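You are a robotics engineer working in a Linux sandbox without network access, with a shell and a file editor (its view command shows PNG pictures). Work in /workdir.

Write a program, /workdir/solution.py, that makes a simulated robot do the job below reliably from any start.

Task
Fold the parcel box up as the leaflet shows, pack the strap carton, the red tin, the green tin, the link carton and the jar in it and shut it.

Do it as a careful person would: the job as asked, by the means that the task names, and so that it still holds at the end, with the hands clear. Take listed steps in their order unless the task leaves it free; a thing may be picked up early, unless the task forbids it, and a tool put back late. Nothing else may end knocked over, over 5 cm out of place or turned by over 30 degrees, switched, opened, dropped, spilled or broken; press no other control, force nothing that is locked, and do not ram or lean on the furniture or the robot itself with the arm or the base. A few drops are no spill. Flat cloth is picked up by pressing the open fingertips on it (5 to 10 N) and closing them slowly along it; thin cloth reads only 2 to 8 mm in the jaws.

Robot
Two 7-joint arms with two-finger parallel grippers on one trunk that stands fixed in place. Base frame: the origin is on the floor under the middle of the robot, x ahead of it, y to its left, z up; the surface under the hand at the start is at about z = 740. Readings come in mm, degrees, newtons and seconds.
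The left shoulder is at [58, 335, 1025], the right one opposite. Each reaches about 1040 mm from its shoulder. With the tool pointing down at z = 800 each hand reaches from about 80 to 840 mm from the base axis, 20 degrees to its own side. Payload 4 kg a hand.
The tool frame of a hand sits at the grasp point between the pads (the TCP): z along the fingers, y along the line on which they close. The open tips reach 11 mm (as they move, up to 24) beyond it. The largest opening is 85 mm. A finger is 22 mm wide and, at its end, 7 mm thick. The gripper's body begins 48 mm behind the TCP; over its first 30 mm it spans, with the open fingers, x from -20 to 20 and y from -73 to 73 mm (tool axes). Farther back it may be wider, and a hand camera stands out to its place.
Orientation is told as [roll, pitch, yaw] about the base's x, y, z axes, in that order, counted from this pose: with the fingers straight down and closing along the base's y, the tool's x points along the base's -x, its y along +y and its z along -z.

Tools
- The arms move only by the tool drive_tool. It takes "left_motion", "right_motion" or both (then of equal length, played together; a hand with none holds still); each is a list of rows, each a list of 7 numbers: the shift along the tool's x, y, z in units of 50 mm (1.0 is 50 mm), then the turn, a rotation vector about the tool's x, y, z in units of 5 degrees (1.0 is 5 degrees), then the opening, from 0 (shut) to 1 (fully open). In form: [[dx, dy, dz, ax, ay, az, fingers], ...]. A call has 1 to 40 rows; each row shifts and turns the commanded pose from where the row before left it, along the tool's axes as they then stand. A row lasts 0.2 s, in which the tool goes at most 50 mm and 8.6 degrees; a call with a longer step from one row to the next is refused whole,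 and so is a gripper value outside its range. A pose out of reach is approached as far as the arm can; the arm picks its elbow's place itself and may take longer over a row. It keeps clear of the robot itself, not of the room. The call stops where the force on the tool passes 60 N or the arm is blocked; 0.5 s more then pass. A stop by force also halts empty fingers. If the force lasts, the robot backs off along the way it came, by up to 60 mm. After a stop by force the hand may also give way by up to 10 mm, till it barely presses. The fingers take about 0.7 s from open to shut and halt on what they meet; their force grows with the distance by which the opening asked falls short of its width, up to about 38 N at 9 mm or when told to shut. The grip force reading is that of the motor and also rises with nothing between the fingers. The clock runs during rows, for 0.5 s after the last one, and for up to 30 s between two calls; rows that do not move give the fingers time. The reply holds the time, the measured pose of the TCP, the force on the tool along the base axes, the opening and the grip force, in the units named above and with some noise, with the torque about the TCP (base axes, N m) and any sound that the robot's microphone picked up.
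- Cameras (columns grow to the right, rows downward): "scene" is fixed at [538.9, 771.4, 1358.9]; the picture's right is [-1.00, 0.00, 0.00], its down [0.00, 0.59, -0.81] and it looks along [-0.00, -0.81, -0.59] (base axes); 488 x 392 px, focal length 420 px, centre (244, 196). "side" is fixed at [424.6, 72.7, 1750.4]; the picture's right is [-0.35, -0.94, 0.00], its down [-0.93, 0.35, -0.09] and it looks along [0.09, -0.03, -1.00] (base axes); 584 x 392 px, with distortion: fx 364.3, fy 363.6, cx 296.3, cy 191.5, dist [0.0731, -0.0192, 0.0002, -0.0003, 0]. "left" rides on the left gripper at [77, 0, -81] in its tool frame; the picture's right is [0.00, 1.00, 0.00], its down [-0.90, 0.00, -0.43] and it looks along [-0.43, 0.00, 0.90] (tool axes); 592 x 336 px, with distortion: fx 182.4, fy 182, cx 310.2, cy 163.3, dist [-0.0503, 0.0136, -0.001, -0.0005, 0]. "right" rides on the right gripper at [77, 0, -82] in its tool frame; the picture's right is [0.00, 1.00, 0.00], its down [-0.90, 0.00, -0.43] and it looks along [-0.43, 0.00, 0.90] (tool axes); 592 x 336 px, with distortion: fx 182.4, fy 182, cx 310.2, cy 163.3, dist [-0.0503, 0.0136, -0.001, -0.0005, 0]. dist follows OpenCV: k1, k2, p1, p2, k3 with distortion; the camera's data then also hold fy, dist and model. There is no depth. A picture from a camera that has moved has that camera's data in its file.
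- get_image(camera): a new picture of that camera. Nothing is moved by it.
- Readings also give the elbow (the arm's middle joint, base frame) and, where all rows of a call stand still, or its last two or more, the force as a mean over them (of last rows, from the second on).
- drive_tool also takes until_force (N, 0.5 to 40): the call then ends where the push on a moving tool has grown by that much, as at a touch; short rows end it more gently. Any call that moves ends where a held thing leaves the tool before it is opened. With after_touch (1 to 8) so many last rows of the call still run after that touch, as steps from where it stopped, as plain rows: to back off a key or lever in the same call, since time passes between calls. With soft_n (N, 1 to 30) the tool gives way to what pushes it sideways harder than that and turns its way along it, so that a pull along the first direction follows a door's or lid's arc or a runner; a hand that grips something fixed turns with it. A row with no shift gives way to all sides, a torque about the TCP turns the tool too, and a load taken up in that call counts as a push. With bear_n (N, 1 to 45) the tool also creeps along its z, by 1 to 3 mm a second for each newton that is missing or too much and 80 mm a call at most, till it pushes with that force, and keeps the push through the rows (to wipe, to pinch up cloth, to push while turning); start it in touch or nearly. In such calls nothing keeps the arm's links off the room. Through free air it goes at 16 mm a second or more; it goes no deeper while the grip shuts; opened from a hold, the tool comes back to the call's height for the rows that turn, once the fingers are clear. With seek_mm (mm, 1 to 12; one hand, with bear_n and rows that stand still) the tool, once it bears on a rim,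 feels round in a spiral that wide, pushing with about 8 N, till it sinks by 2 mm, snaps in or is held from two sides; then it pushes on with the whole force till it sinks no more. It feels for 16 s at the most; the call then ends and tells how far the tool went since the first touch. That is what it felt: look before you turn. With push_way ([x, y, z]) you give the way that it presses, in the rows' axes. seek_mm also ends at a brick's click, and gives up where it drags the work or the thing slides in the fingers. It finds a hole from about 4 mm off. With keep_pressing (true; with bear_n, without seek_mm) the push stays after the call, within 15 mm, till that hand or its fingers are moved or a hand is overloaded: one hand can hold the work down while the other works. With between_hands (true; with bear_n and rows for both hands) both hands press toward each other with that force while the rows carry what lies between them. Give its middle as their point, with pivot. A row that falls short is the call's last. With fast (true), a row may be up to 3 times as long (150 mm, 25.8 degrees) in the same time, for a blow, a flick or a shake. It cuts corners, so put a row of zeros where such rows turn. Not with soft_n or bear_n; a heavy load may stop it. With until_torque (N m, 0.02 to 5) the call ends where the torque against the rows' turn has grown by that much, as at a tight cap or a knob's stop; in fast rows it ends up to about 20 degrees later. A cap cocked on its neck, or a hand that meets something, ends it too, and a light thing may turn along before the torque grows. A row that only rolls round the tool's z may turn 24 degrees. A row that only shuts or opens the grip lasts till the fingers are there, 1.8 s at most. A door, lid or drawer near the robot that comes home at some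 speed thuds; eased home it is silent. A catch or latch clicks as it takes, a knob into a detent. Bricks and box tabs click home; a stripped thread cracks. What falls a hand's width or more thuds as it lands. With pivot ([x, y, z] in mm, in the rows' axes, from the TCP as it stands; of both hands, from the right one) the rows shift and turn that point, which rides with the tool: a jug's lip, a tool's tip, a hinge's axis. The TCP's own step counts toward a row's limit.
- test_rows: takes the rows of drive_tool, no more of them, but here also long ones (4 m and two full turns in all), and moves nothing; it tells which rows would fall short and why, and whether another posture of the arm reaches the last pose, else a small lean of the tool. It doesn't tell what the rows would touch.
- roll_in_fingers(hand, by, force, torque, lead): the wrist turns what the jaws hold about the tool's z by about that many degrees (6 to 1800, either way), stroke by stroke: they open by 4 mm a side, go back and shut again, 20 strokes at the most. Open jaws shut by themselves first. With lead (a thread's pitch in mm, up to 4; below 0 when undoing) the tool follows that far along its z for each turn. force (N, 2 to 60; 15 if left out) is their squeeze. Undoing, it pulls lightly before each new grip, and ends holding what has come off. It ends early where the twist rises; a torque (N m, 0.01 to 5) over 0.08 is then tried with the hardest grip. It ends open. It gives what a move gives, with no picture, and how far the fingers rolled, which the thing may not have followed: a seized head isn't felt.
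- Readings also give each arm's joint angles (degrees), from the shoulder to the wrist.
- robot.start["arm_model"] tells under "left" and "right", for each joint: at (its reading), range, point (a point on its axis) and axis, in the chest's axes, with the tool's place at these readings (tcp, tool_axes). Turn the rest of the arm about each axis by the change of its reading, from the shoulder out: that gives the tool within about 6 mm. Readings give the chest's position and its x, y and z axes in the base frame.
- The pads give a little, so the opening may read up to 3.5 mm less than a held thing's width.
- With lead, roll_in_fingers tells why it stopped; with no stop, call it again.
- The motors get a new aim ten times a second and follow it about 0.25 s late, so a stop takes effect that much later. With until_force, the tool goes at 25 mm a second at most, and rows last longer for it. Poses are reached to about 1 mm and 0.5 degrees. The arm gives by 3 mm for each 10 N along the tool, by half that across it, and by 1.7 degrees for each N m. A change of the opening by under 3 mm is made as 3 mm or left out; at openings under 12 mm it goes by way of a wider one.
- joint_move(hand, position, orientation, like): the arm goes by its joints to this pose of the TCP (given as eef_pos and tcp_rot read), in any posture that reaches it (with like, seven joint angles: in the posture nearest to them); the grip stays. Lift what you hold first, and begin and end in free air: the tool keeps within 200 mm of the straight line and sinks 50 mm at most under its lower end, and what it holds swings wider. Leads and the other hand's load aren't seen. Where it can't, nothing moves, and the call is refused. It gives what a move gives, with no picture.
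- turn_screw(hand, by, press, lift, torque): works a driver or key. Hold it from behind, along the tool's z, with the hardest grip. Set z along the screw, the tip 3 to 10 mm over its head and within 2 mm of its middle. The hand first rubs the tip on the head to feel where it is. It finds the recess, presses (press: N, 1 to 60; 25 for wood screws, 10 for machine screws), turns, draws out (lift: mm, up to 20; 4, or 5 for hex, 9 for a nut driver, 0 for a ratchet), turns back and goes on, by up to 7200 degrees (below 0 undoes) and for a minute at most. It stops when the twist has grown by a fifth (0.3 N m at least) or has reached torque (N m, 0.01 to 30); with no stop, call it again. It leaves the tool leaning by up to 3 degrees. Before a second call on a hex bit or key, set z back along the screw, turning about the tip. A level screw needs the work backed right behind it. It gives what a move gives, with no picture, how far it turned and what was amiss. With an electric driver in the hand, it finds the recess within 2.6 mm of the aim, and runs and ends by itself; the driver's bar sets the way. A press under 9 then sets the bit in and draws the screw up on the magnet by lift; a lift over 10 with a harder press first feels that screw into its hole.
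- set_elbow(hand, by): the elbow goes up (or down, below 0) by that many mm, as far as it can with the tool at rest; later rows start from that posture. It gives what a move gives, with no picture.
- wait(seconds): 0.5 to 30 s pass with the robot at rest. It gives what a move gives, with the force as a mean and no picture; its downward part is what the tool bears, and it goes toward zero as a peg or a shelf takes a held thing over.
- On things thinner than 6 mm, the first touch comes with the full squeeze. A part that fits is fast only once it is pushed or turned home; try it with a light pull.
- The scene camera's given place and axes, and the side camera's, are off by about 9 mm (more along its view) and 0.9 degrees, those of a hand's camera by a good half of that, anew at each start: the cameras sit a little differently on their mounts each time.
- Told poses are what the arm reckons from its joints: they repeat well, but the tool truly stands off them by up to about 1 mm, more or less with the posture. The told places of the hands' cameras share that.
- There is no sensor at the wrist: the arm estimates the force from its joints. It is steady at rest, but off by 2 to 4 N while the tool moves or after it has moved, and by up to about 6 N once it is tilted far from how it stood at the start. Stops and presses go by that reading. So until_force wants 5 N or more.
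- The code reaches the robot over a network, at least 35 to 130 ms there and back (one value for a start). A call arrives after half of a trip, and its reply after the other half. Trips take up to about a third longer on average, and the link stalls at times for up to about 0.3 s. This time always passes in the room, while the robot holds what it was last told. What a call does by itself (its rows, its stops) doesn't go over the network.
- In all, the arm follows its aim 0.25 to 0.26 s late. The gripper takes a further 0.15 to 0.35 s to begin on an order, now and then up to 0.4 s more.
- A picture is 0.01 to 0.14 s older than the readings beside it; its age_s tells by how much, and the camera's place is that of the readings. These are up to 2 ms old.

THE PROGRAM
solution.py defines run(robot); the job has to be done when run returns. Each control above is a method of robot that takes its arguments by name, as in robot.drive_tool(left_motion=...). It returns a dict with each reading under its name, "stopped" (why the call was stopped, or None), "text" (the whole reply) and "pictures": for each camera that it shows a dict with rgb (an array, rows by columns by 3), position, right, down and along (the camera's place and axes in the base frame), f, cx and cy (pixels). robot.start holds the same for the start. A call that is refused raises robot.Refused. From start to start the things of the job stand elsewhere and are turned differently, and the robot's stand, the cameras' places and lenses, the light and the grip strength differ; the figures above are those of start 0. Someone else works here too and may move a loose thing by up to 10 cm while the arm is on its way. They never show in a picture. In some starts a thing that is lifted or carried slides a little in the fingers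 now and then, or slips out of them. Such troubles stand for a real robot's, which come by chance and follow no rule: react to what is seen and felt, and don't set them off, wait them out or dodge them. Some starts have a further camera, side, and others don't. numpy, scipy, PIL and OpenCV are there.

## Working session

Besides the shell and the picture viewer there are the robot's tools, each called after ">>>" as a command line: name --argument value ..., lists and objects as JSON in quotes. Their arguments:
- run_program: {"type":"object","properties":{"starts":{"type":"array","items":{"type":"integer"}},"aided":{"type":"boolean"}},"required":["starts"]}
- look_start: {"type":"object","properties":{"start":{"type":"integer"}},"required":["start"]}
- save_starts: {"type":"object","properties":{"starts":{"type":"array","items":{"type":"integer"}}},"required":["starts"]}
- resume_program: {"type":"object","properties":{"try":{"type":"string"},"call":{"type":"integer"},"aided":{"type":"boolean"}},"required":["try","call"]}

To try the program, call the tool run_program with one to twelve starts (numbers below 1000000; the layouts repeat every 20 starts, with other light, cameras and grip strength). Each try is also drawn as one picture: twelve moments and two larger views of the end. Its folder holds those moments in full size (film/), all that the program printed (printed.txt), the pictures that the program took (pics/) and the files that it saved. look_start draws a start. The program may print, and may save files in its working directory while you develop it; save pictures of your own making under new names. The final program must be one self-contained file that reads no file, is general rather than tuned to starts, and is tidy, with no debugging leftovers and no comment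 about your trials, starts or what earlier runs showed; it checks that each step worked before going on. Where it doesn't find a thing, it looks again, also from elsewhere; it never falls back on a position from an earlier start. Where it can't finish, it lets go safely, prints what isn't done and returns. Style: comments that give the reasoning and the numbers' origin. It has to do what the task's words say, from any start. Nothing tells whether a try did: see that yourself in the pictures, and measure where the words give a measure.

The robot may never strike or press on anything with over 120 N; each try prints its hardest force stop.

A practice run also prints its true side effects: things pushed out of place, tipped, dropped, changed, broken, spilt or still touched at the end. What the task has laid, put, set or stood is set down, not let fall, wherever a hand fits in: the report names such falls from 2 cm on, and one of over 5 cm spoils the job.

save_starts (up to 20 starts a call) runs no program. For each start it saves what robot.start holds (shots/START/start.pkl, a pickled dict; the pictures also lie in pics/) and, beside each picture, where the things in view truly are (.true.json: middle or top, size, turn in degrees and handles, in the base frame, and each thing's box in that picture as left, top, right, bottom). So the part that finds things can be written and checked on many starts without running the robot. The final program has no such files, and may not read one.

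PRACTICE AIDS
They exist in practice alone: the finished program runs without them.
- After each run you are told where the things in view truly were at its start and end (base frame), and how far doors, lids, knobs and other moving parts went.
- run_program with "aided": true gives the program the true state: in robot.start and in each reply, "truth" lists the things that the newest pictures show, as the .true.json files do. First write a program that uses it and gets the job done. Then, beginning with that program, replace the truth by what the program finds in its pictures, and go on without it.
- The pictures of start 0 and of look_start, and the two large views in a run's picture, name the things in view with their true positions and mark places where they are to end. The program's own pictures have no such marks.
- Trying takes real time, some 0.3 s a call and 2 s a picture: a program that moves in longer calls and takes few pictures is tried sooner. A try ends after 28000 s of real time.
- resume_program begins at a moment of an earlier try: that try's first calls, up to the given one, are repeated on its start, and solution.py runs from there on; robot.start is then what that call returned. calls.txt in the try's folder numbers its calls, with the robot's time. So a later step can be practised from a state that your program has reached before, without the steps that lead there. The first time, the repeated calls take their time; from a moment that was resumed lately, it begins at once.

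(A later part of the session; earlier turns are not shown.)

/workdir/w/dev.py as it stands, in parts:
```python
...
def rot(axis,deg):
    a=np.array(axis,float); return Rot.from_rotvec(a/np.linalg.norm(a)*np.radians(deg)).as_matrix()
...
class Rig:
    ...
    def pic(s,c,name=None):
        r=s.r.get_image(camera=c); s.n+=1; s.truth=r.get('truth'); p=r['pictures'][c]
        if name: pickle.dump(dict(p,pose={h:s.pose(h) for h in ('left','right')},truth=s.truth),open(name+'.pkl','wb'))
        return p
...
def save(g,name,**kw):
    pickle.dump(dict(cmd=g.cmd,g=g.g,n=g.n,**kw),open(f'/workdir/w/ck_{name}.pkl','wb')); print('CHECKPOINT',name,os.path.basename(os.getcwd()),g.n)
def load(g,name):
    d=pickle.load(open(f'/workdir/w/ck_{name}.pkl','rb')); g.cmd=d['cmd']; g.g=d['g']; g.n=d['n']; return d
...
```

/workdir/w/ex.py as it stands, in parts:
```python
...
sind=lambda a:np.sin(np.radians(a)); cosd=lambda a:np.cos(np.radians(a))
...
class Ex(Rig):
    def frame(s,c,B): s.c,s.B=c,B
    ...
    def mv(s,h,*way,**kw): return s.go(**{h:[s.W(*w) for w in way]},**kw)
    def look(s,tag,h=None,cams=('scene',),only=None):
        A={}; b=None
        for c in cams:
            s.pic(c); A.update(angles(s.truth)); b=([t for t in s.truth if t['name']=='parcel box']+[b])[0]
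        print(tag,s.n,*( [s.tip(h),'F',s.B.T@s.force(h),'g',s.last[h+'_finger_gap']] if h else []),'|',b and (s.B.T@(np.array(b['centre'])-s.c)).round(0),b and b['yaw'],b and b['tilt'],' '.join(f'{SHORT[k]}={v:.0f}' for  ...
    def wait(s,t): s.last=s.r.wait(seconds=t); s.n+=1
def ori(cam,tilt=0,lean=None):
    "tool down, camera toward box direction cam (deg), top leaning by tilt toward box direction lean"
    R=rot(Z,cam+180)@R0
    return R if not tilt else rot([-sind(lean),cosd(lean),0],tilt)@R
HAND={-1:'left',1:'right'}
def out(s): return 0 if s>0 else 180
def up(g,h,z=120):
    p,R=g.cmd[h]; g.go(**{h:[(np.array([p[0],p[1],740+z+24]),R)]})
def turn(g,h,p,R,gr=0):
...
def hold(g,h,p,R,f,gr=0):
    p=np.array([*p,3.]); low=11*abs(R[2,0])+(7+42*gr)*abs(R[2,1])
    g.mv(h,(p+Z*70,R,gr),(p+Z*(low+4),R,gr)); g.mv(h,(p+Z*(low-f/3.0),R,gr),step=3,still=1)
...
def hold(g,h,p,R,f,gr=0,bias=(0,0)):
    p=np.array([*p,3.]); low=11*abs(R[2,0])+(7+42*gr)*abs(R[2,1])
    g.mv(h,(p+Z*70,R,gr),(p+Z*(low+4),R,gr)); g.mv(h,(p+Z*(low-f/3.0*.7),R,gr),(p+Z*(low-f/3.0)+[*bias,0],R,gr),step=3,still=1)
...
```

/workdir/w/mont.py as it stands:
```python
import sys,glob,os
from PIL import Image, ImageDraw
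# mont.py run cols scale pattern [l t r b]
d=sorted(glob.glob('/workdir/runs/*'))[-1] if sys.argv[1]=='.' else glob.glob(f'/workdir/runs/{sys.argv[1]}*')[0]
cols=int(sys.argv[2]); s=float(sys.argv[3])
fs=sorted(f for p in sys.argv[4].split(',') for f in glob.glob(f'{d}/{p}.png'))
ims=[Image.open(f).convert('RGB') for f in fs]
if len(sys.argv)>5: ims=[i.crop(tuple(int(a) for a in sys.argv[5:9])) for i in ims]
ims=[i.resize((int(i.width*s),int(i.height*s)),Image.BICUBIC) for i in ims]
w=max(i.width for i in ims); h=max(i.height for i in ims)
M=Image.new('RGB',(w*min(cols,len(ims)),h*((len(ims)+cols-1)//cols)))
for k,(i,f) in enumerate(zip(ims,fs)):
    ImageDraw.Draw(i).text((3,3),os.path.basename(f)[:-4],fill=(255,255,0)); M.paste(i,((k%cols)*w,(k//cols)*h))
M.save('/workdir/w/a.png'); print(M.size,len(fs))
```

>>> resume_program --try "runs/024_start17" --call 120 --aided true

```text
start 17: the program ran to its end; ended at 277 s after 19 calls; force stops 0; side effects: none; picture: runs/026_start17/film.png
truly, at the start (base frame, mm): parcel box middle [428.0, 11.0, 741.0], turned -94.0 degrees; strap carton middle [389.0, 269.0, 749.0], turned -45.0 degrees; parcel box inside top [430.0, 10.0, 743.0], turned -94.0 degrees; red tin middle [250.0, 263.0, 752.0], turned -135.0 degrees; green tin middle [291.0, -189.0, 752.0], turned 27.0 degrees; link carton middle [473.0, -269.0, 749.0], turned -45.0 degrees; jar middle [443.0, -204.0, 754.0], turned -139.0 degrees; parcel box right back ear middle [510.0, -123.0, 741.0], turned to 0.0 degrees (shut 90.0, open 0.0); parcel box left back ear middle [526.0, 132.0, 741.0], turned to 0.0 degrees (shut 90.0, open 0.0); parcel box right side middle [420.0, -117.0, 741.0], turned to 0.0 degrees (shut 90.0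, open 0.0); parcel box left side middle [436.0, 138.0, 741.0], turned to 0.0 degrees (shut 90.0, open 0.0); parcel box right lid wing middle [599.0, -119.0, 741.0], turned to 0.0 degrees (shut 90.0, open 0.0); parcel box left lid wing middle [614.0, 117.0, 741.0], turned to 0.0 degrees (shut 90.0, open 0.0); parcel box right front ear middle [327.0, -111.0, 741.0], turned to -0.0 degrees (shut 90.0, open 0.0); parcel box left front ear middle [344.0, 144.0, 741.0], turned to -0.0 degrees (shut 90.0, open 0.0); parcel box back wall middle [519.0, 5.0, 741.0], turned to -0.0 degrees (shut 90.0, open 0.0)
truly, at the end (base frame, mm): parcel box middle [428.0, 10.0, 742.0], turned -94.0 degrees; strap carton middle [389.0, 269.0, 749.0], turned -45.0 degrees; parcel box inside top [429.0, 9.0, 743.0], turned -94.0 degrees; red tin middle [250.0, 263.0, 752.0], turned -135.0 degrees; green tin middle [291.0, -189.0, 752.0], turned 27.0 degrees; link carton middle [473.0, -269.0, 749.0], turned -45.0 degrees; jar middle [443.0, -204.0, 754.0], turned -139.0 degrees; parcel box wall top middle [362.0, 14.0, 786.0], turned to 71.0 degrees (shut 90.0, open 0.0); parcel box inner wall middle [366.0, 14.0, 766.0], turned to 107.6 degrees (shut 90.0, open 0.0); parcel box front wall middle [359.0, 14.0, 763.0], turned to 89.7 degrees (shut 90.0, open 0.0); parcel box left side middle [435.0, 116.0, 763.0], turned to 88.5 degrees (shut 90.0, open 0.0); parcel box right front ear middle [357.0, -66.0, 764.0], turned to 89.6 degrees (shut 90.0, open 0.0); parcel box right side middle [421.0, -97.0, 763.0], turned to 88.6 degrees (shut 90.0, open 0.0); parcel box right back ear middle [490.0, -77.0, 764.0], turned to 85.2 degrees (shut 90.0, open 0.0); parcel box left back ear middle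 [500.0, 88.0, 764.0], turned to 85.8 degrees (shut 90.0, open 0.0); parcel box back wall middle [518.0, 4.0, 742.0], turned to -0.0 degrees (shut 90.0, open 0.0)
truly, parts that move: parcel box right back ear turns from 90 (shut) to 0 (open) degrees: 0 at the start, 0 to 85.5 on the way, 85.2 at the end; parcel box left back ear turns from 90 (shut) to 0 (open) degrees: 0 at the start, 0 to 86.2 on the way, 85.8 at the end; parcel box right side turns from 90 (shut) to 0 (open) degrees: 0 at the start, 0 to 88.6 on the way, 88.6 at the end; parcel box left side turns from 90 (shut) to 0 (open) degrees: 0 at the start, 0 to 88.6 on the way, 88.5 at the end; parcel box right lid wing turns from 90 (shut) to 0 (open) degrees: 0 at the start, 0 to 0 on the way, 0 at the end; parcel box left lid wing turns from 90 (shut) to 0 (open) degrees: 0 at the start, 0 to 0 on the way, 0 at the end; parcel box right front ear turns from 90 (shut) to 0 (open) degrees: -0 at the start, -0 to 95.2 on the way, 89.6 at the end; parcel box left front ear turns from 90 (shut) to 0 (open) degrees: -0 at the start, -0 to 89.6 on the way, 89.6 at the end
220 122 [ -0.6 -26.8  23.5] F [ 1.9 -1.3  4.4] g 0.0 | [ 1. -0.  1.] -93.0 0 I=52 T=77 F=90 Rf=93 Ls=88 Rs=88
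down 126 [-63.7 -57.1  11.7] F [-0.1 -0.7 -0.1] g 68.6 | [ 1. -0.  1.] -93.0 0 Lf=89 I=50 T=82 F=87 Ls=88 Rf=89 Rs=88
0 128 [-63.7 -67.3  11.8] F [ 0.8  1.1 -2.3] g 9.2 | [ 1. -1.  8.] -93.0 0 Lf=90 I=109 T=71 F=90 Ls=89 Rf=90 Rs=89
37.5
6 131 [-64.1 -67.1   7. ] F [ 0.7 -2.4  0.9] g 9.2 | [ 1. -1.  3.] -93.0 0 Lf=90 I=109 F=90 T=71 Ls=89 Rf=90 Rs=89
2 133 [-63.7 -66.7   5.3] F [-0.1 -0.1  5. ] g 9.2 | [ 1. -1.  2.] -93.0 0 Lf=90 I=109 F=90 T=71 Ls=89 Rf=90 Rs=89
-2 135 [-63.4 -66.5   5.2] F [ 0.2 -1.5 15.2] g 9.2 | [2. 0. 2.] -93.0 0 Lf=90 I=109 F=90 T=71 Ls=89 Rf=90 Rs=89
CHECKPOINT pinched 026_start17 136
open 139 [-63.6 -62.9  90.9] F [-0.3 -1.4 -0.3] g 50.8 | [ 1. -2.  2.] -94.0 0 T=71 I=108 F=90 Ls=88 Rf=90 Rs=89
```

```bash
cd /workdir; cat >> w/ex.py <<'E'

def seat(g):
    w,h='right','left'
    RP=ori(180,12,180); RW=ori(0,10,0)
    g.mv(h,((-62,-65,5),RP,0),step=4)
    g.mv(w,((30,-64,75),RW),((30,-64,52),RW),step=10)
    for z in (46,42,38,35):
        g.mv(w,((30,-64,z),RW),step=2,still=2); g.look(z,w,(h,),o); print(g.last['text'][-200:] if z==38 else '')
    g.mv(w,((40,-64,90),RW),step=10)
    g.mv(h,((-62,-65,5),RP,.6),step=3,still=5); g.mv(h,((-62,-60,90),RP,.6)); g.look('open',h,(h,),o)
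    save(g,'front',c=g.c,B=g.B)
E
cat > solution.py <<'E'
import sys; sys.path.insert(0,'/workdir/w')
from ex import *
def run(robot):
    g=Ex(robot); d=load(g,'pinched'); g.frame(d['c'],d['B'])
    seat(g)
E
```

```text
(no output)
```

>>> resume_program --try "runs/026_start17" --call 136 --aided true

```text
start 17: the program ran to its end; ended at 288 s after 14 calls; force stops 0; side effects: none; picture: runs/027_start17/film.png
truly, at the start (base frame, mm): parcel box middle [428.0, 11.0, 741.0], turned -94.0 degrees; strap carton middle [389.0, 269.0, 749.0], turned -45.0 degrees; parcel box inside top [430.0, 10.0, 743.0], turned -94.0 degrees; red tin middle [250.0, 263.0, 752.0], turned -135.0 degrees; green tin middle [291.0, -189.0, 752.0], turned 27.0 degrees; link carton middle [473.0, -269.0, 749.0], turned -45.0 degrees; jar middle [443.0, -204.0, 754.0], turned -139.0 degrees; parcel box right back ear middle [510.0, -123.0, 741.0], turned to 0.0 degrees (shut 90.0, open 0.0); parcel box left back ear middle [526.0, 132.0, 741.0], turned to 0.0 degrees (shut 90.0, open 0.0); parcel box right side middle [420.0, -117.0, 741.0], turned to 0.0 degrees (shut 90.0, open 0.0); parcel box left side middle [436.0, 138.0, 741.0], turned to 0.0 degrees (shut 90.0, open 0.0); parcel box right lid wing middle [599.0, -119.0, 741.0], turned to 0.0 degrees (shut 90.0, open 0.0); parcel box left lid wing middle [614.0, 117.0, 741.0], turned to 0.0 degrees (shut 90.0, open 0.0); parcel box right front ear middle [327.0, -111.0, 741.0], turned to -0.0 degrees (shut 90.0, open 0.0); parcel box left front ear middle [344.0, 144.0, 741.0], turned to -0.0 degrees (shut 90.0, open 0.0); parcel box back wall middle [519.0, 5.0, 741.0], turned to -0.0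 degrees (shut 90.0, open 0.0)
truly, at the end (base frame, mm): parcel box middle [434.0, 8.0, 742.0], turned -94.0 degrees; strap carton middle [389.0, 269.0, 749.0], turned -45.0 degrees; parcel box inside top [435.0, 8.0, 743.0], turned -94.0 degrees; red tin middle [250.0, 263.0, 752.0], turned -135.0 degrees; green tin middle [291.0, -189.0, 752.0], turned 27.0 degrees; link carton middle [473.0, -269.0, 749.0], turned -45.0 degrees; jar middle [443.0, -204.0, 754.0], turned -139.0 degrees; parcel box wall top middle [368.0, 13.0, 785.0], turned to 74.7 degrees (shut 90.0, open 0.0); parcel box right front ear middle [362.0, -67.0, 764.0], turned to 89.5 degrees (shut 90.0, open 0.0); parcel box inner wall middle [371.0, 13.0, 765.0], turned to 104.0 degrees (shut 90.0, open 0.0); parcel box front wall middle [364.0, 13.0, 763.0], turned to 89.6 degrees (shut 90.0, open 0.0); parcel box left side middle [441.0, 115.0, 763.0], turned to 88.5 degrees (shut 90.0, open 0.0); parcel box right side middle [426.0, -98.0, 763.0], turned to 88.5 degrees (shut 90.0, open 0.0); parcel box left back ear middle [507.0, 86.0, 764.0], turned to 85.8 degrees (shut 90.0, open 0.0); parcel box right back ear middle [495.0, -79.0, 764.0], turned to 85.2 degrees (shut 90.0, open 0.0); parcel box back wall middle [524.0, 2.0, 742.0], turned to -0.0 degrees (shut 90.0, open 0.0)
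truly, parts that move: parcel box right back ear turns from 90 (shut) to 0 (open) degrees: 0 at the start, 0 to 85.5 on the way, 85.2 at the end; parcel box left back ear turns from 90 (shut) to 0 (open) degrees: 0 at the start, 0 to 86.2 on the way, 85.8 at the end; parcel box right side turns from 90 (shut) to 0 (open) degrees: 0 at the start, 0 to 88.6 on the way, 88.5 at the end; parcel box left side turns from 90 (shut) to 0 (open) degrees: 0 at the start, 0 to 88.6 on the way, 88.5 at the end; parcel box right lid wing turns from 90 (shut) to 0 (open) degrees: 0 at the start, 0 to 0 on the way, 0 at the end; parcel box left lid wing turns from 90 (shut) to 0 (open) degrees: 0 at the start, 0 to 0 on the way, 0 at the end; parcel box right front ear turns from 90 (shut) to 0 (open) degrees: -0 at the start, -0 to 95.2 on the way, 89.5 at the end; parcel box left front ear turns from 90 (shut) to 0 (open) degrees: -0 at the start, -0 to 89.7 on the way, 89.5 at the end
46 140 [ 29.5 -63.2  49. ] F [ 1.  -4.   9.6] g 0.0 | [ 1. -1.  2.] -93.0 0 Lf=90 T=71 I=109 F=90 Rf=90 Ls=88 Rs=89

42 142 [ 29.5 -63.1  48.8] F [ 2.  -4.5 16.2] g 0.0 | [ 1. -1.  1.] -93.0 0 Lf=90 T=72 I=108 F=90 Rf=90 Ls=88 Rs=88

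38 144 [ 29.4 -62.9  48.6] F [ 3.6 -5.9 24.6] g 0.0 | [ 1. -1.  1.] -93.0 0 Lf=90 T=73 I=107 F=90 Rf=90 Ls=88 Rs=88
ow: [216.1, -167.1, 1379.9]
right joints allow a turn about the tool's z of: [100.0, -360.0]
chest position: [-0.2, -0.1, 1024.8]
chest axes: [[1.0, 0.0, 0.0003], [0.0, 1.0, 0.0], [-0.0003, 0.0, 1.0]]
35 146 [ 29.6 -62.7  48.1] F [ 4.8 -7.1 31. ] g 0.0 | [-0. -1.  1.] -93.0 0 Lf=90 T=75 I=105 F=90 Rf=90 Ls=88 Rs=89

open 150 [-63.4 -62.5  91.3] F [ 0.1 -1.5 -0.2] g 51.2 | [2. 4. 2.] -94.0 0 T=75 Rf=90 I=104 F=90 Ls=88 Rs=88
CHECKPOINT front 027_start17 150
```

```bash
cd /workdir; cat >> w/ex.py <<'E'

def seat2(g):
    w,h='right','left'
    g.c=g.c+g.B@[2,4,0]
    RW=ori(0,0,0)
    g.mv(h,((-160,-60,110),ori(180,12,180),.6))
    g.mv(w,((0,-63,75),RW),((0,-63,52),RW),step=10)
    for z in (43,40,37,34,31):
        g.mv(w,((0,-63,z),RW),step=2,still=2); g.look(z,w,(h,),o)
    g.mv(w,((0,-64,90),RW),step=10); g.look('open',h,(h,),o)
    save(g,'front2',c=g.c,B=g.B)
E
cat > solution.py <<'E'
import sys; sys.path.insert(0,'/workdir/w')
from ex import *
def run(robot):
    g=Ex(robot); d=load(g,'front'); g.frame(d['c'],d['B'])
    seat2(g)
E
```

```text
(no output)
```

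>>> resume_program --try "runs/027_start17" --call 150 --aided true

```text
start 17: the program ran to its end; ended at 301 s after 14 calls; force stops 0; side effects: none; picture: runs/028_start17/film.png
truly, at the start (base frame, mm): parcel box middle [428.0, 11.0, 741.0], turned -94.0 degrees; strap carton middle [389.0, 269.0, 749.0], turned -45.0 degrees; parcel box inside top [430.0, 10.0, 743.0], turned -94.0 degrees; red tin middle [250.0, 263.0, 752.0], turned -135.0 degrees; green tin middle [291.0, -189.0, 752.0], turned 27.0 degrees; link carton middle [473.0, -269.0, 749.0], turned -45.0 degrees; jar middle [443.0, -204.0, 754.0], turned -139.0 degrees; parcel box right back ear middle [510.0, -123.0, 741.0], turned to 0.0 degrees (shut 90.0, open 0.0); parcel box left back ear middle [526.0, 132.0, 741.0], turned to 0.0 degrees (shut 90.0, open 0.0); parcel box right side middle [420.0, -117.0, 741.0], turned to 0.0 degrees (shut 90.0, open 0.0); parcel box left side middle [436.0, 138.0, 741.0], turned to 0.0 degrees (shut 90.0, open 0.0); parcel box right lid wing middle [599.0, -119.0, 741.0], turned to 0.0 degrees (shut 90.0, open 0.0); parcel box left lid wing middle [614.0, 117.0, 741.0], turned to 0.0 degrees (shut 90.0, open 0.0); parcel box right front ear middle [327.0, -111.0, 741.0], turned to -0.0 degrees (shut 90.0, open 0.0); parcel box left front ear middle [344.0, 144.0, 741.0], turned to -0.0 degrees (shut 90.0, open 0.0); parcel box back wall middle [519.0, 5.0, 741.0], turned to -0.0 degrees (shut 90.0, open 0.0)
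truly, at the end (base frame, mm): parcel box middle [433.0, 9.0, 742.0], turned -94.0 degrees; strap carton middle [389.0, 269.0, 749.0], turned -45.0 degrees; parcel box inside top [435.0, 8.0, 743.0], turned -94.0 degrees; red tin middle [250.0, 263.0, 752.0], turned -135.0 degrees; green tin middle [291.0, -189.0, 752.0], turned 27.0 degrees; link carton middle [473.0, -269.0, 749.0], turned -45.0 degrees; jar middle [443.0, -204.0, 754.0], turned -139.0 degrees; parcel box wall top middle [368.0, 13.0, 785.0], turned to 89.5 degrees (shut 90.0, open 0.0); parcel box inner wall middle [371.0, 13.0, 764.0], turned to 89.6 degrees (shut 90.0, open 0.0); parcel box front wall middle [364.0, 13.0, 763.0], turned to 89.3 degrees (shut 90.0, open 0.0); parcel box left side middle [441.0, 115.0, 763.0], turned to 89.1 degrees (shut 90.0, open 0.0); parcel box right side middle [426.0, -98.0, 763.0], turned to 89.1 degrees (shut 90.0, open 0.0); parcel box left back ear middle [507.0, 86.0, 763.0], turned to 85.8 degrees (shut 90.0, open 0.0); parcel box right back ear middle [495.0, -79.0, 763.0], turned to 85.2 degrees (shut 90.0, open 0.0); parcel box back wall middle [524.0, 2.0, 742.0], turned to -0.1 degrees (shut 90.0, open 0.0); parcel box lid middle [609.0, -4.0, 742.0], turned to 0.0 degrees (shut 90.0, open 0.0)
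truly, parts that move: parcel box right back ear turns from 90 (shut) to 0 (open) degrees: 0 at the start, 0 to 85.2 on the way, 85.2 at the end; parcel box left back ear turns from 90 (shut) to 0 (open) degrees: 0 at the start, 0 to 85.8 on the way, 85.8 at the end; parcel box right side turns from 90 (shut) to 0 (open) degrees: 0 at the start, 0 to 89.1 on the way, 89.1 at the end; parcel box left side turns from 90 (shut) to 0 (open) degrees: 0 at the start, 0 to 89.1 on the way, 89.1 at the end; parcel box right lid wing turns from 90 (shut) to 0 (open) degrees: 0 at the start, 0 to 0 on the way, 0 at the end; parcel box left lid wing turns from 90 (shut) to 0 (open) degrees: 0 at the start, 0 to 0 on the way, 0 at the end; parcel box right front ear turns from 90 (shut) to 0 (open) degrees: -0 at the start, -0 to 90.8 on the way, 89.5 at the end; parcel box left front ear turns from 90 (shut) to 0 (open) degrees: -0 at the start, -0 to 89.7 on the way, 89.5 at the end
43 154 [ -0.7 -62.3  46.6] F [ 1.5 -4.  11.1] g 0.0 | [0. 0. 1.] -94.0 0 T=78 I=101 F=90 Rf=90 Ls=88 Rs=88
  TXT ['heard: click, click']
40 156 [ -0.7 -62.   46.2] F [ 2.1 -3.9 15.9] g 0.0 | [0. 0. 1.] -94.0 0 T=81 I=98 F=90 Rf=90 Ls=89 Rs=89
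37 158 [ -0.8 -61.3  46.1] F [ 3.5 -4.  21.3] g 0.0 | [0. 0. 1.] -94.0 0 T=81 I=98 F=91 Rf=91 Ls=89 Rs=89
34 160 [ -0.8 -61.2  45.7] F [ 5.  -5.6 27.3] g 0.0 | [-1.  0.  1.] -94.0 0 T=83 I=96 F=91 Rf=91 Ls=89 Rs=89
31 162 [ -1.1 -60.9  45. ] F [ 6.5 -4.6 30.6] g 0.0 | [-1.  0.  1.] -94.0 0 T=89 I=90 F=91 Rf=91 Ls=89 Rs=89
open 164 [-160.9  -62.6  110.9] F [ 0.3 -0.4  0.4] g 51.2 | [-1. -1.  2.] -94.0 0 T=90 I=90 F=89 Rf=90 Ls=89 Rs=89
CHECKPOINT front2 028_start17 164
```

```bash
cd /workdir; cat >> w/ex.py <<'E'

def refit(g):
    g.pic('scene'); T={t['name']:t for t in g.truth}; g.pic('side'); T.update({t['name']:t for t in g.truth}); b=T['parcel box']
    g.frame(np.array([*b['centre'][:2],740.]),rot(Z,b['yaw'])); print('refit',g.c,b['yaw'])
def drag(g,dy):
    w='right'; R=ori(0); turn(g,w,(0,-65,90),R,.5)
    g.mv(w,((0,-65,20),R,.5),step=10); g.mv(w,((0,-65.5,20),R,0),still=4)
    g.mv(w,((0,-65.5+dy,20),R,0),step=10); g.mv(w,((0,-65.5+dy,20),R,.5),still=4); g.mv(w,((0,-65+dy,110),R,.5))
def crease(g,w,h,hinge,nd,r,over,pre,wait=7,o=None,flip=0):
    n=np.array([cosd(nd),sind(nd)]); R=ori(nd+flip,1.5,nd+180); k=r/43
    def at(u,z): return ((*(np.array(hinge)+n*(u+11)),z),R,0)
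    turn(g,w,at(r+8,120)[0],R)
    g.mv(w,at(r+7,6)); g.mv(w,at(r+5,-2.5),step=3,still=1)
    g.mv(w,at(r-pre,-2.5),step=4,still=1); g.look('pre',w,(h,),o)
    g.mv(w,*[at(r*cosd(b)-pre*(1-b/150),.3+(r-7)*sind(b)+min(b/3,2)) for b in range(4,49,4)],step=4); g.look('arc',w,(h,),o)
    g.mv(w,at(r-8,r),at(r+8,r*.7),at(r+8,5),step=12); g.look('lifted',w,(h,),o)
    rho=.72*r
    g.mv(w,at(r-2,6),at(30.5*k,17*k),at(15.5*k,25*k),*[at(rho*cosd(a)+1.5*sind(a)-3*sind(a),1.5+rho*sind(a)+1.5*cosd(a)) for a in np.linspace(90,over,6)],step=4)
    if wait: g.wait(wait)
    g.look('over',w,(h,),o)
    g.mv(w,at(0,r),at(20,r+15),at(20,110),step=10); g.look('rest',w,(h,),o)
def wing(g,s,over):
    w,h=HAND[s],HAND[-s]; RH=ori(out(s),25,out(-s))
    turn(g,h,(-s*30,185,120),RH,.6); hold(g,h,(-s*30,185),RH,40,.6,(s*5,0))
    crease(g,w,h,(s*102,189),out(s),35,over,13,o=('Lw','Rw','Lid','B'))
    up(g,h)
def flap(g,over):
    w,h='right','left'; RH=ori(30,30,210)
    turn(g,h,(0,170,120),RH,0); hold(g,h,(0,170),RH,42,0,(0,10))
    crease(g,w,h,(0,240),90,35,over,18,o=('Flap','Lid','B'))
    up(g,h)
E
cat > solution.py <<'E'
import sys; sys.path.insert(0,'/workdir/w')
from ex import *
def run(robot):
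    g=Ex(robot); d=load(g,'front2'); g.frame(d['c'],d['B'])
    drag(g,-60); refit(g); save(g,'dragged',c=g.c,B=g.B)
    wing(g,1,155); wing(g,-1,155); save(g,'wings',c=g.c,B=g.B); flap(g,160); save(g,'flap',c=g.c,B=g.B)
E
```

```text
(no output)
```

>>> resume_program --try "runs/028_start17" --call 164 --aided true

```text
start 17: the program ran to its end; ended at 436 s after 64 calls; force stops 0; side effects: none; picture: runs/029_start17/film.png
truly, at the start (base frame, mm): parcel box middle [428.0, 11.0, 741.0], turned -94.0 degrees; strap carton middle [389.0, 269.0, 749.0], turned -45.0 degrees; parcel box inside top [430.0, 10.0, 743.0], turned -94.0 degrees; red tin middle [250.0, 263.0, 752.0], turned -135.0 degrees; green tin middle [291.0, -189.0, 752.0], turned 27.0 degrees; link carton middle [473.0, -269.0, 749.0], turned -45.0 degrees; jar middle [443.0, -204.0, 754.0], turned -139.0 degrees; parcel box right back ear middle [510.0, -123.0, 741.0], turned to 0.0 degrees (shut 90.0, open 0.0); parcel box left back ear middle [526.0, 132.0, 741.0], turned to 0.0 degrees (shut 90.0, open 0.0); parcel box right side middle [420.0, -117.0, 741.0], turned to 0.0 degrees (shut 90.0, open 0.0); parcel box left side middle [436.0, 138.0, 741.0], turned to 0.0 degrees (shut 90.0, open 0.0); parcel box right lid wing middle [599.0, -119.0, 741.0], turned to 0.0 degrees (shut 90.0, open 0.0); parcel box left lid wing middle [614.0, 117.0, 741.0], turned to 0.0 degrees (shut 90.0, open 0.0); parcel box right front ear middle [327.0, -111.0, 741.0], turned to -0.0 degrees (shut 90.0, open 0.0); parcel box left front ear middle [344.0, 144.0, 741.0], turned to -0.0 degrees (shut 90.0, open 0.0); parcel box back wall middle [519.0, 5.0, 741.0], turned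 to -0.0 degrees (shut 90.0, open 0.0)
truly, at the end (base frame, mm): parcel box middle [388.0, 10.0, 742.0], turned -94.0 degrees; strap carton middle [389.0, 269.0, 749.0], turned -45.0 degrees; parcel box inside top [390.0, 10.0, 743.0], turned -94.0 degrees; red tin middle [250.0, 263.0, 752.0], turned -135.0 degrees; green tin middle [291.0, -189.0, 752.0], turned 27.0 degrees; link carton middle [473.0, -269.0, 749.0], turned -45.0 degrees; jar middle [443.0, -204.0, 754.0], turned -139.0 degrees; parcel box lid flap middle [645.0, -7.0, 742.0], turned to 0.1 degrees (shut 90.0, open 0.0); parcel box lid middle [564.0, -2.0, 742.0], turned to 0.1 degrees (shut 90.0, open 0.0); parcel box left lid wing middle [573.0, 99.0, 758.0], turned to 92.5 degrees (shut 90.0, open 0.0); parcel box back wall middle [479.0, 4.0, 742.0], turned to -0.1 degrees (shut 90.0, open 0.0); parcel box left back ear middle [461.0, 88.0, 763.0], turned to 85.7 degrees (shut 90.0, open 0.0); parcel box right lid wing middle [560.0, -102.0, 758.0], turned to 94.5 degrees (shut 90.0, open 0.0); parcel box right back ear middle [450.0, -77.0, 763.0], turned to 85.1 degrees (shut 90.0, open 0.0); box leaflet middle [835.0, 75.0, 873.0], turned -85.0 degrees; parcel box left side middle [395.0, 116.0, 763.0], turned to 89.0 degrees (shut 90.0, open 0.0)
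truly, parts that move: parcel box right back ear turns from 90 (shut) to 0 (open) degrees: 0 at the start, 0 to 85.2 on the way, 85.1 at the end; parcel box left back ear turns from 90 (shut) to 0 (open) degrees: 0 at the start, 0 to 85.8 on the way, 85.7 at the end; parcel box right side turns from 90 (shut) to 0 (open) degrees: 0 at the start, 0 to 89.1 on the way, 89 at the end; parcel box left side turns from 90 (shut) to 0 (open) degrees: 0 at the start, 0 to 89.1 on the way, 89 at the end; parcel box right lid wing turns from 90 (shut) to 0 (open) degrees: 0 at the start, 0 to 159.7 on the way, 94.5 at the end; parcel box left lid wing turns from 90 (shut) to 0 (open) degrees: 0 at the start, 0 to 156.4 on the way, 92.5 at the end; parcel box right front ear turns from 90 (shut) to 0 (open) degrees: -0 at the start, -0 to 90.8 on the way, 89.5 at the end; parcel box left front ear turns from 90 (shut) to 0 (open) degrees: -0 at the start, -0 to -0 on the way, -0 at the end
refit [375.  13. 740.] -94.0
CHECKPOINT dragged 029_start17 172
pre 180 [149.1 189.6   0.1] F [19.6 -5.2 11.5] g 0.0 | [2. 1. 2.] -94.0 0 
arc 182 [139.4 190.   24.4] F [19.3 -3.9  7.8] g 0.0 | [2. 1. 2.] -94.0 0 Rw=44
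lifted 184 [156.4 188.2   3.8] F [ 1.2 -1.4  2.2] g 0.0 | [2. 1. 2.] -94.0 0 Rw=18
over 187 [ 91.1 189.8  11.4] F [ 2.3 -0.9  5. ] g 0.0 | [2. 1. 2.] -94.0 0 Rw=160
rest 189 [133.7 188.9 107.7] F [ 2.6 -1.3  1.6] g 0.0 | [2. 1. 2.] -94.0 0 Rw=95
  TXT ['stopped in row 3 (left hand): the held thing left the tool; the commanded pose is now the measured one']
pre 199 [-148.5  189.6    0.6] F [-16.6  -2.5   7.7] g 0.0 | [-0.  3.  2.] -94.0 0 Rw=95
arc 201 [-138.4  189.9   25.9] F [-14.   -2.6   6. ] g 0.0 | [-0.  3.  2.] -94.0 0 Lw=47 Rw=95
lifted 203 [-156.4  188.7    5.6] F [-0.1 -1.2  1.1] g 0.0 | [-0.  3.  2.] -94.0 0 Lw=20 Rw=95
over 206 [-91.4 190.2  13. ] F [-3.5 -0.4  3.3] g 0.0 | [-0.  3.  2.] -94.0 0 Lw=156 Rw=95
rest 208 [-133.1  188.3  110.7] F [-0.5 -2.1  0.3] g 0.0 | [-0.  3.  2.] -94.0 0 Rw=95 Lw=92
  TXT ['stopped in row 3 (right hand): the held thing left the tool; the commanded pose is now the measured one']
CHECKPOINT wings 029_start17 210
pre 218 [ -0.3 270.7   2.8] F [0.9 1.6 4.9] g 0.0 | [ 2. 19.  2.] -93.0 0 
arc 220 [ -1.1 262.4  23.5] F [-0.9 -0.7  1.6] g 0.0 | [ 2. 19.  2.] -93.0 0 
lifted 222 [  0.1 294.2   5.1] F [ 1.6 -2.8  1.3] g 0.0 | [ 2. 19.  2.] -93.0 0 
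over 225 [  3.1 237.4  22.1] F [ 1.8 20.4 13. ] g 0.0 | [ 3. 13.  2.] -94.0 0 
rest 227 [  0.5 271.2 110.4] F [ 0.1 -0.1 -1. ] g 0.0 | [ 3. 13.  2.] -94.0 0 
CHECKPOINT flap 029_start17 228
```

```bash
cd /workdir; tail -22 runs/029_start17/calls.txt | cut -c1-200; ls runs/029_start17/pics | grep png | tail -9; python3 w/mont.py . 2 1 'pics/2[7-9]*' | tail -1
```

```text
207 392.3 s drive_tool
208 392.4 s get_image
209 393.8 s drive_tool
210 394.9 s drive_tool
211 399.5 s drive_tool
212 400.9 s drive_tool
213 403.5 s drive_tool
214 406.5 s drive_tool
215 408.4 s drive_tool
216 409.8 s drive_tool
217 411.8 s drive_tool
218 411.9 s get_image
219 415.9 s drive_tool
220 415.9 s get_image
221 417.9 s drive_tool
222 418.0 s get_image
223 423.4 s drive_tool
224 431.0 s wait
225 431.1 s get_image
226 434.3 s drive_tool
227 434.4 s get_image
228 435.9 s drive_tool
244_right.png
246_right.png
250_right.png
252_right.png
263_left.png
265_left.png
267_left.png
270_left.png
273_left.png
(1184, 336) 2
```

```bash
cd /workdir; python3 w/mont.py . 2 1 'pics/252*,pics/263*,pics/267*,pics/270*' | tail -1
```

```text
(1184, 672) 4
```

View /workdir/w/a.png

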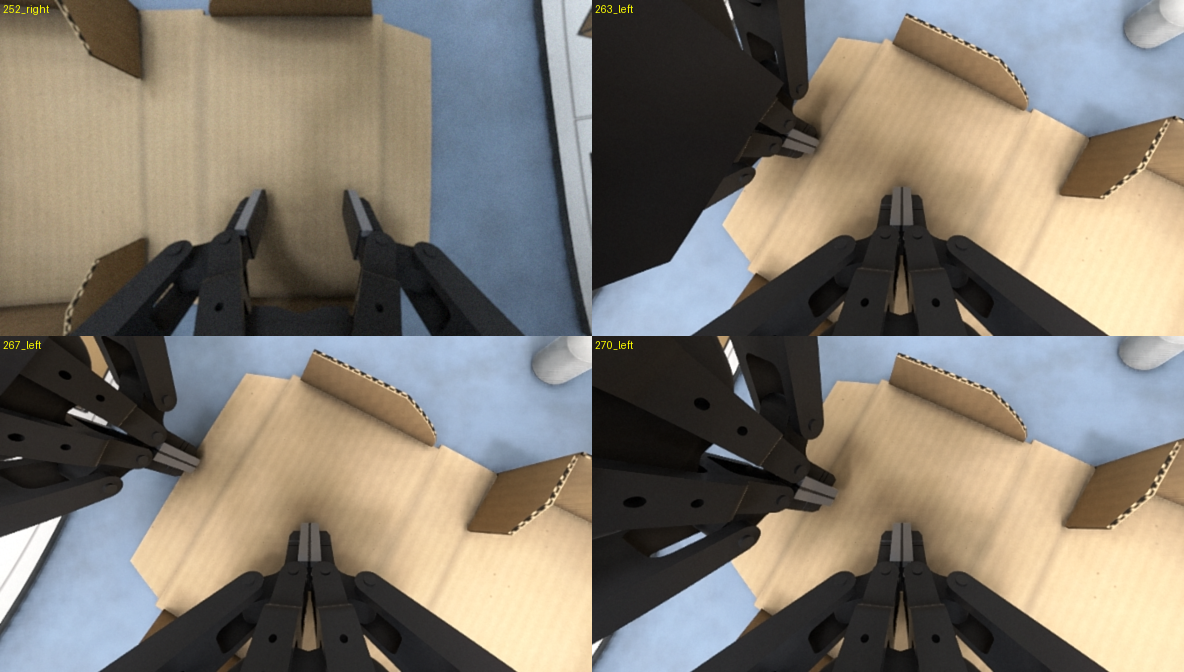

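```bash
cd /workdir; cat >> w/ex.py <<'E'

def flap(g,over):
    w,h='right','left'; RH=ori(180,22,270)
    turn(g,w,(150,250,130),ori(90),0)
    turn(g,h,(0,150,120),RH,0); hold(g,h,(0,150),RH,42,0,(0,2))
    crease(g,w,h,(0,240),90,35,over,18,o=('Flap','Lid','B'))
    up(g,h)
def chain(Bd,Ld,r=128):
    H=np.array([69+43*cosd(Bd),1.5+43*sind(Bd)]); a=Bd+Ld
    return H+r*np.array([cosd(a),sind(a)])+1.5*np.array([sind(a),-cosd(a)])
def close(g):
    w,h='right','left'; RH=ori(180,20,180); R=ori(90,1.5,270); o=('Flap','Lid','B','Lw','Rw','Ls','Rs')
    turn(g,h,(-108,-35,130),RH,0); g.mv(h,((-108,-35,52),RH)); g.mv(h,((-108,-35,36),RH),step=3,still=1); g.look('hold',h,(h,),o)
    def at(p,dy=0,dz=0): return ((0,p[0]+11+dy,p[1]+dz),R,0)
    g.mv(w,at((252,60)),at((250,6))); g.mv(w,at((248,-1)),at((233,-1)),step=4,still=1); g.look('pre',w,(h,),o)
    for Bd,Ld in ((8,5),(20,8),(45,8),(70,8),(88,8)):
        g.mv(w,at(chain(Bd,Ld),-5,-6),step=8); g.look((Bd,Ld),w,(h,),o)
    for Bd,Ld in ((88,30),(86,50),(82,68)):
        g.mv(w,at(chain(Bd,Ld,118)),step=8); g.look((Bd,Ld),w,(h,),o)
    g.mv(h,((-115,-35,60),RH),((-170,-35,100),RH),step=20); save(g,'ajar',c=g.c,B=g.B)
    for Bd,Ld in ((80,80),(80,90),(84,94),(90,93)):
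        g.mv(w,at(chain(Bd,Ld,118)),step=4); g.look((Bd,Ld),w,(h,),o)
    g.wait(5); g.mv(w,at((-49,120)),step=5); g.look('off',w,(h,),o); g.wait(10); g.look('later',w,(h,'side'),o)
E
cat > solution.py <<'E'
import sys; sys.path.insert(0,'/workdir/w')
from ex import *
def run(robot):
    g=Ex(robot); d=load(g,'wings'); g.frame(d['c']+d['B']@[0,2,0],d['B'])
    flap(g,160); refit(g); save(g,'flap',c=g.c,B=g.B); close(g)
E
```

```text
(no output)
```

>>> resume_program --try "runs/029_start17" --call 210 --aided true

```text
start 17: the program ran to its end; ended at 489 s after 59 calls; force stops 0; side effects: none; picture: runs/030_start17/film.png
truly, at the start (base frame, mm): parcel box middle [428.0, 11.0, 741.0], turned -94.0 degrees; strap carton middle [389.0, 269.0, 749.0], turned -45.0 degrees; parcel box inside top [430.0, 10.0, 743.0], turned -94.0 degrees; red tin middle [250.0, 263.0, 752.0], turned -135.0 degrees; green tin middle [291.0, -189.0, 752.0], turned 27.0 degrees; link carton middle [473.0, -269.0, 749.0], turned -45.0 degrees; jar middle [443.0, -204.0, 754.0], turned -139.0 degrees; parcel box right back ear middle [510.0, -123.0, 741.0], turned to 0.0 degrees (shut 90.0, open 0.0); parcel box left back ear middle [526.0, 132.0, 741.0], turned to 0.0 degrees (shut 90.0, open 0.0); parcel box right side middle [420.0, -117.0, 741.0], turned to 0.0 degrees (shut 90.0, open 0.0); parcel box left side middle [436.0, 138.0, 741.0], turned to 0.0 degrees (shut 90.0, open 0.0); parcel box right lid wing middle [599.0, -119.0, 741.0], turned to 0.0 degrees (shut 90.0, open 0.0); parcel box left lid wing middle [614.0, 117.0, 741.0], turned to 0.0 degrees (shut 90.0, open 0.0); parcel box right front ear middle [327.0, -111.0, 741.0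], turned to -0.0 degrees (shut 90.0, open 0.0); parcel box left front ear middle [344.0, 144.0, 741.0], turned to -0.0 degrees (shut 90.0, open 0.0); parcel box back wall middle [519.0, 5.0, 741.0], turned to -0.0 degrees (shut 90.0, open 0.0)
truly, at the end (base frame, mm): parcel box middle [377.0, 13.0, 742.0], turned -95.0 degrees; strap carton middle [389.0, 269.0, 749.0], turned -45.0 degrees; parcel box inside top [378.0, 12.0, 743.0], turned -95.0 degrees; red tin middle [250.0, 263.0, 752.0], turned -135.0 degrees; green tin middle [291.0, -189.0, 752.0], turned 27.0 degrees; link carton middle [473.0, -269.0, 749.0], turned -45.0 degrees; jar middle [443.0, -204.0, 754.0], turned -139.0 degrees; parcel box wall top middle [311.0, 18.0, 785.0], turned to 87.3 degrees (shut 90.0, open 0.0); parcel box inner wall middle [315.0, 18.0, 764.0], turned to 91.8 degrees (shut 90.0, open 0.0); parcel box front wall middle [308.0, 19.0, 763.0], turned to 89.3 degrees (shut 90.0, open 0.0); parcel box left side middle [386.0, 119.0, 763.0], turned to 89.0 degrees (shut 90.0, open 0.0); parcel box right side middle [367.0, -94.0, 763.0], turned to 89.0 degrees (shut 90.0, open 0.0); parcel box left back ear middle [451.0, 89.0, 763.0], turned to 85.7 degrees (shut 90.0, open 0.0); parcel box right back ear middle [437.0, -76.0, 763.0], turned to 85.1 degrees (shut 90.0, open 0.0); parcel box back wall middle [467.0, 4.0, 742.0], turned to -0.1 degrees (shut 90.0, open 0.0); parcel box left lid wing middle [560.0, 98.0, 770.0], turned to 92.5 degrees (shut 90.0, open 0.0)
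truly, parts that move: parcel box right back ear turns from 90 (shut) to 0 (open) degrees: 0 at the start, 0 to 85.2 on the way, 85.1 at the end; parcel box left back ear turns from 90 (shut) to 0 (open) degrees: 0 at the start, 0 to 85.8 on the way, 85.7 at the end; parcel box right side turns from 90 (shut) to 0 (open) degrees: 0 at the start, 0 to 89.1 on the way, 89 at the end; parcel box left side turns from 90 (shut) to 0 (open) degrees: 0 at the start, 0 to 89.1 on the way, 89 at the end; parcel box right lid wing turns from 90 (shut) to 0 (open) degrees: 0 at the start, 0 to 159.7 on the way, 94.5 at the end; parcel box left lid wing turns from 90 (shut) to 0 (open) degrees: 0 at the start, 0 to 156.4 on the way, 92.5 at the end; parcel box right front ear turns from 90 (shut) to 0 (open) degrees: -0 at the start, -0 to -0 on the way, -0 at the end; parcel box left front ear turns from 90 (shut) to 0 (open) degrees: -0 at the start, -0 to -0 on the way, -0 at the end
pre 219 [  3.4 283.9   4.1] F [-0.6 20.2  1.2] g 0.0 | [-0. -1.  2.] -94.0 0 Flap=6
arc 221 [  2.5 270.5  28.6] F [ 3.4 10.   5.6] g 0.0 | [-0. -2.  2.] -94.0 0 Flap=51
lifted 223 [ -0.2 295.1   5.8] F [ 0.3 -1.2  2.3] g 0.0 | [-0.  1.  1.] -94.0 0 Flap=21
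over 226 [ -0.5 227.8  12.9] F [ 1.1 -0.6  4.8] g 0.0 | [-0.  1.  2.] -94.0 0 Flap=157
rest 228 [ -0.8 271.5 110.9] F [-0.7 -1.5  0.8] g 0.0 | [-0.  1.  2.] -94.0 0 Flap=93
refit [378.  13. 740.] -94.0
CHECKPOINT flap 030_start17 231
hold 235 [-108.8  -34.9   43.9] F [-0.4 -3.7 20.8] g 0.0 | [0. 0. 2.] -94.0 0 Ls=89 Flap=93 Lw=92 Rw=94
pre 238 [  3.3 251.    0.3] F [1.4 9.1 0.3] g 0.0 | [ 0. -1.  2.] -95.0 0 Flap=93 Ls=89 Lw=92 Rw=94
(8, 5) 240 [  2.9 247.9  29.9] F [ 2.7  6.  -1.7] g 0.0 | [ 0. -1.  2.] -95.0 0 Flap=93 Ls=89 Lid=6 Lw=92 Rw=94
(20, 8) 242 [  2.4 234.3  69.8] F [1.1 3.3 3. ] g 0.0 | [ 0. -1.  2.] -95.0 0 Flap=93 Ls=89 Lid=14 Lw=92 Rw=94
(45, 8) 244 [ -1.2 183.9 127.2] F [-0.2 -1.7  0.1] g 0.0 | [ 0. -2.  2.] -95.0 0 Ls=89 Flap=92 Lid=10 Lw=92 Rw=94
(70, 8) 246 [ -0.8 118.2 160.3] F [ 2.8 -1.4  0.7] g 0.0 | [ 0. -2.  2.] -95.0 0 Ls=89 Lid=10 Flap=92
(88, 8) 248 [ -1.   65.3 164.7] F [ 1.2 -2.   1.3] g 0.0 | [ 0. -1.  2.] -95.0 0 Ls=89 Lid=10 Rs=89
(88, 30) 250 [ -0.9  28.1 148.7] F [-0.4 -1.9  1.8] g 0.0 | [ 0. -1.  2.] -95.0 0 Ls=89 Rs=89 Lw=92
(86, 50) 252 [ -1.   -0.3 126.7] F [1.1 0.2 3. ] g 0.0 | [ 0. -1.  2.] -95.0 0 Ls=89 Rs=89 Lw=92
(82, 68) 254 [ -0.7 -15.3 102.9] F [ 0.3 -0.6  2.3] g 0.0 | [ 0. -1.  2.] -95.0 0 Ls=89 Rs=89 Lw=92
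CHECKPOINT ajar 030_start17 255
(80, 80) 257 [ -1.5 -22.2  84.9] F [ 1.  -2.   2.2] g 0.0 | [ 0. -1.  2.] -95.0 0 Ls=89 Rs=89 Lid=11
(80, 90) 259 [ -0.9 -28.2  65.3] F [0.9 0.1 1.7] g 0.0 | [ 0. -1.  2.] -95.0 0 Ls=89 Rs=89 Lid=11
(84, 94) 261 [ -0.9 -33.5  48.7] F [ 0.5 -1.5  1.3] g 0.0 | [ 0. -1.  2.] -95.0 0 Ls=89 Rs=89 Lid=11
(90, 93) 263 [ -0.8 -37.7  38.7] F [ 0.1 -1.2 -0.3] g 0.0 | [ 0. -1.  2.] -95.0 0 Ls=89 Rs=89 Lid=11
off 266 [ -1.  -37.8 119.1] F [-0.6 -0.9  0.6] g 0.0 | [ 0. -1.  2.] -95.0 0 Ls=89 Rs=89 Lw=92
later 269 [ -0.9 -37.9 118.7] F [-0.6 -1.   0.6] g 0.0 | [ 0. -1.  2.] -95.0 0 Ls=89 Rs=89 Lw=92
```

```bash
cd /workdir; cat >> w/ex.py <<'E'

def close(g):
    w,h='right','left'; RH=ori(180,20,180); R=ori(90,1.5,270); o=('Flap','Lid','B','Lw','Rw')
    turn(g,h,(-108,-35,130),RH,0); g.mv(h,((-108,-35,52),RH)); g.mv(h,((-108,-35,36),RH),step=3,still=1)
    def sw(a,p,gr): M=rot(X,a); return ([0,69,1.5]+M@(np.array(p)-[0,69,1.5]),M@ori(0,3,270),gr)
    turn(g,w,*sw(0,(0,239,100),.4)); g.mv(w,sw(0,(0,239,14),.4),step=15); g.mv(w,sw(0,(0,239,14),0),still=4)
    g.mv(w,*[sw(a,(0,239,14),0) for a in range(5,51,5)],step=10); g.look('50',w,('scene',),o)
    g.mv(w,sw(50,(0,239,14),.4),still=4); g.mv(w,sw(50,(0,245,70),.4),step=10); g.look('rel',w,('scene',),o)
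    def at(p,dy=0,dz=0): return ((0,p[0]+11+dy,p[1]+dz),R,0)
    turn(g,w,*at((250,180))); g.mv(w,at((245,50)))
    for Bd,Ld in ((30,5),(50,8),(70,8),(88,8)):
        g.mv(w,at(chain(Bd,Ld),-2,-10),step=8); g.look((Bd,Ld),w,('scene',),o)
    for Bd,Ld in ((88,30),(86,50),(82,68)):
        g.mv(w,at(chain(Bd,Ld,118)),step=8); g.look((Bd,Ld),w,('scene',),o)
    g.mv(h,((-115,-35,60),RH),((-170,-35,100),RH),step=20); save(g,'ajar',c=g.c,B=g.B)
    for Bd,Ld in ((80,80),(80,90),(84,94),(90,93)):
        g.mv(w,at(chain(Bd,Ld,118)),step=4); g.look((Bd,Ld),w,('scene',),o)
    g.wait(5); g.mv(w,at((-49,120)),step=5); g.look('off',w,('scene',),o); g.wait(10); g.look('later',w,('scene','side'),o)
E
cat > solution.py <<'E'
import sys; sys.path.insert(0,'/workdir/w')
from ex import *
def run(robot):
    g=Ex(robot); d=load(g,'flap'); g.frame(d['c'],d['B'])
    close(g)
E
```

```text
(no output)
```

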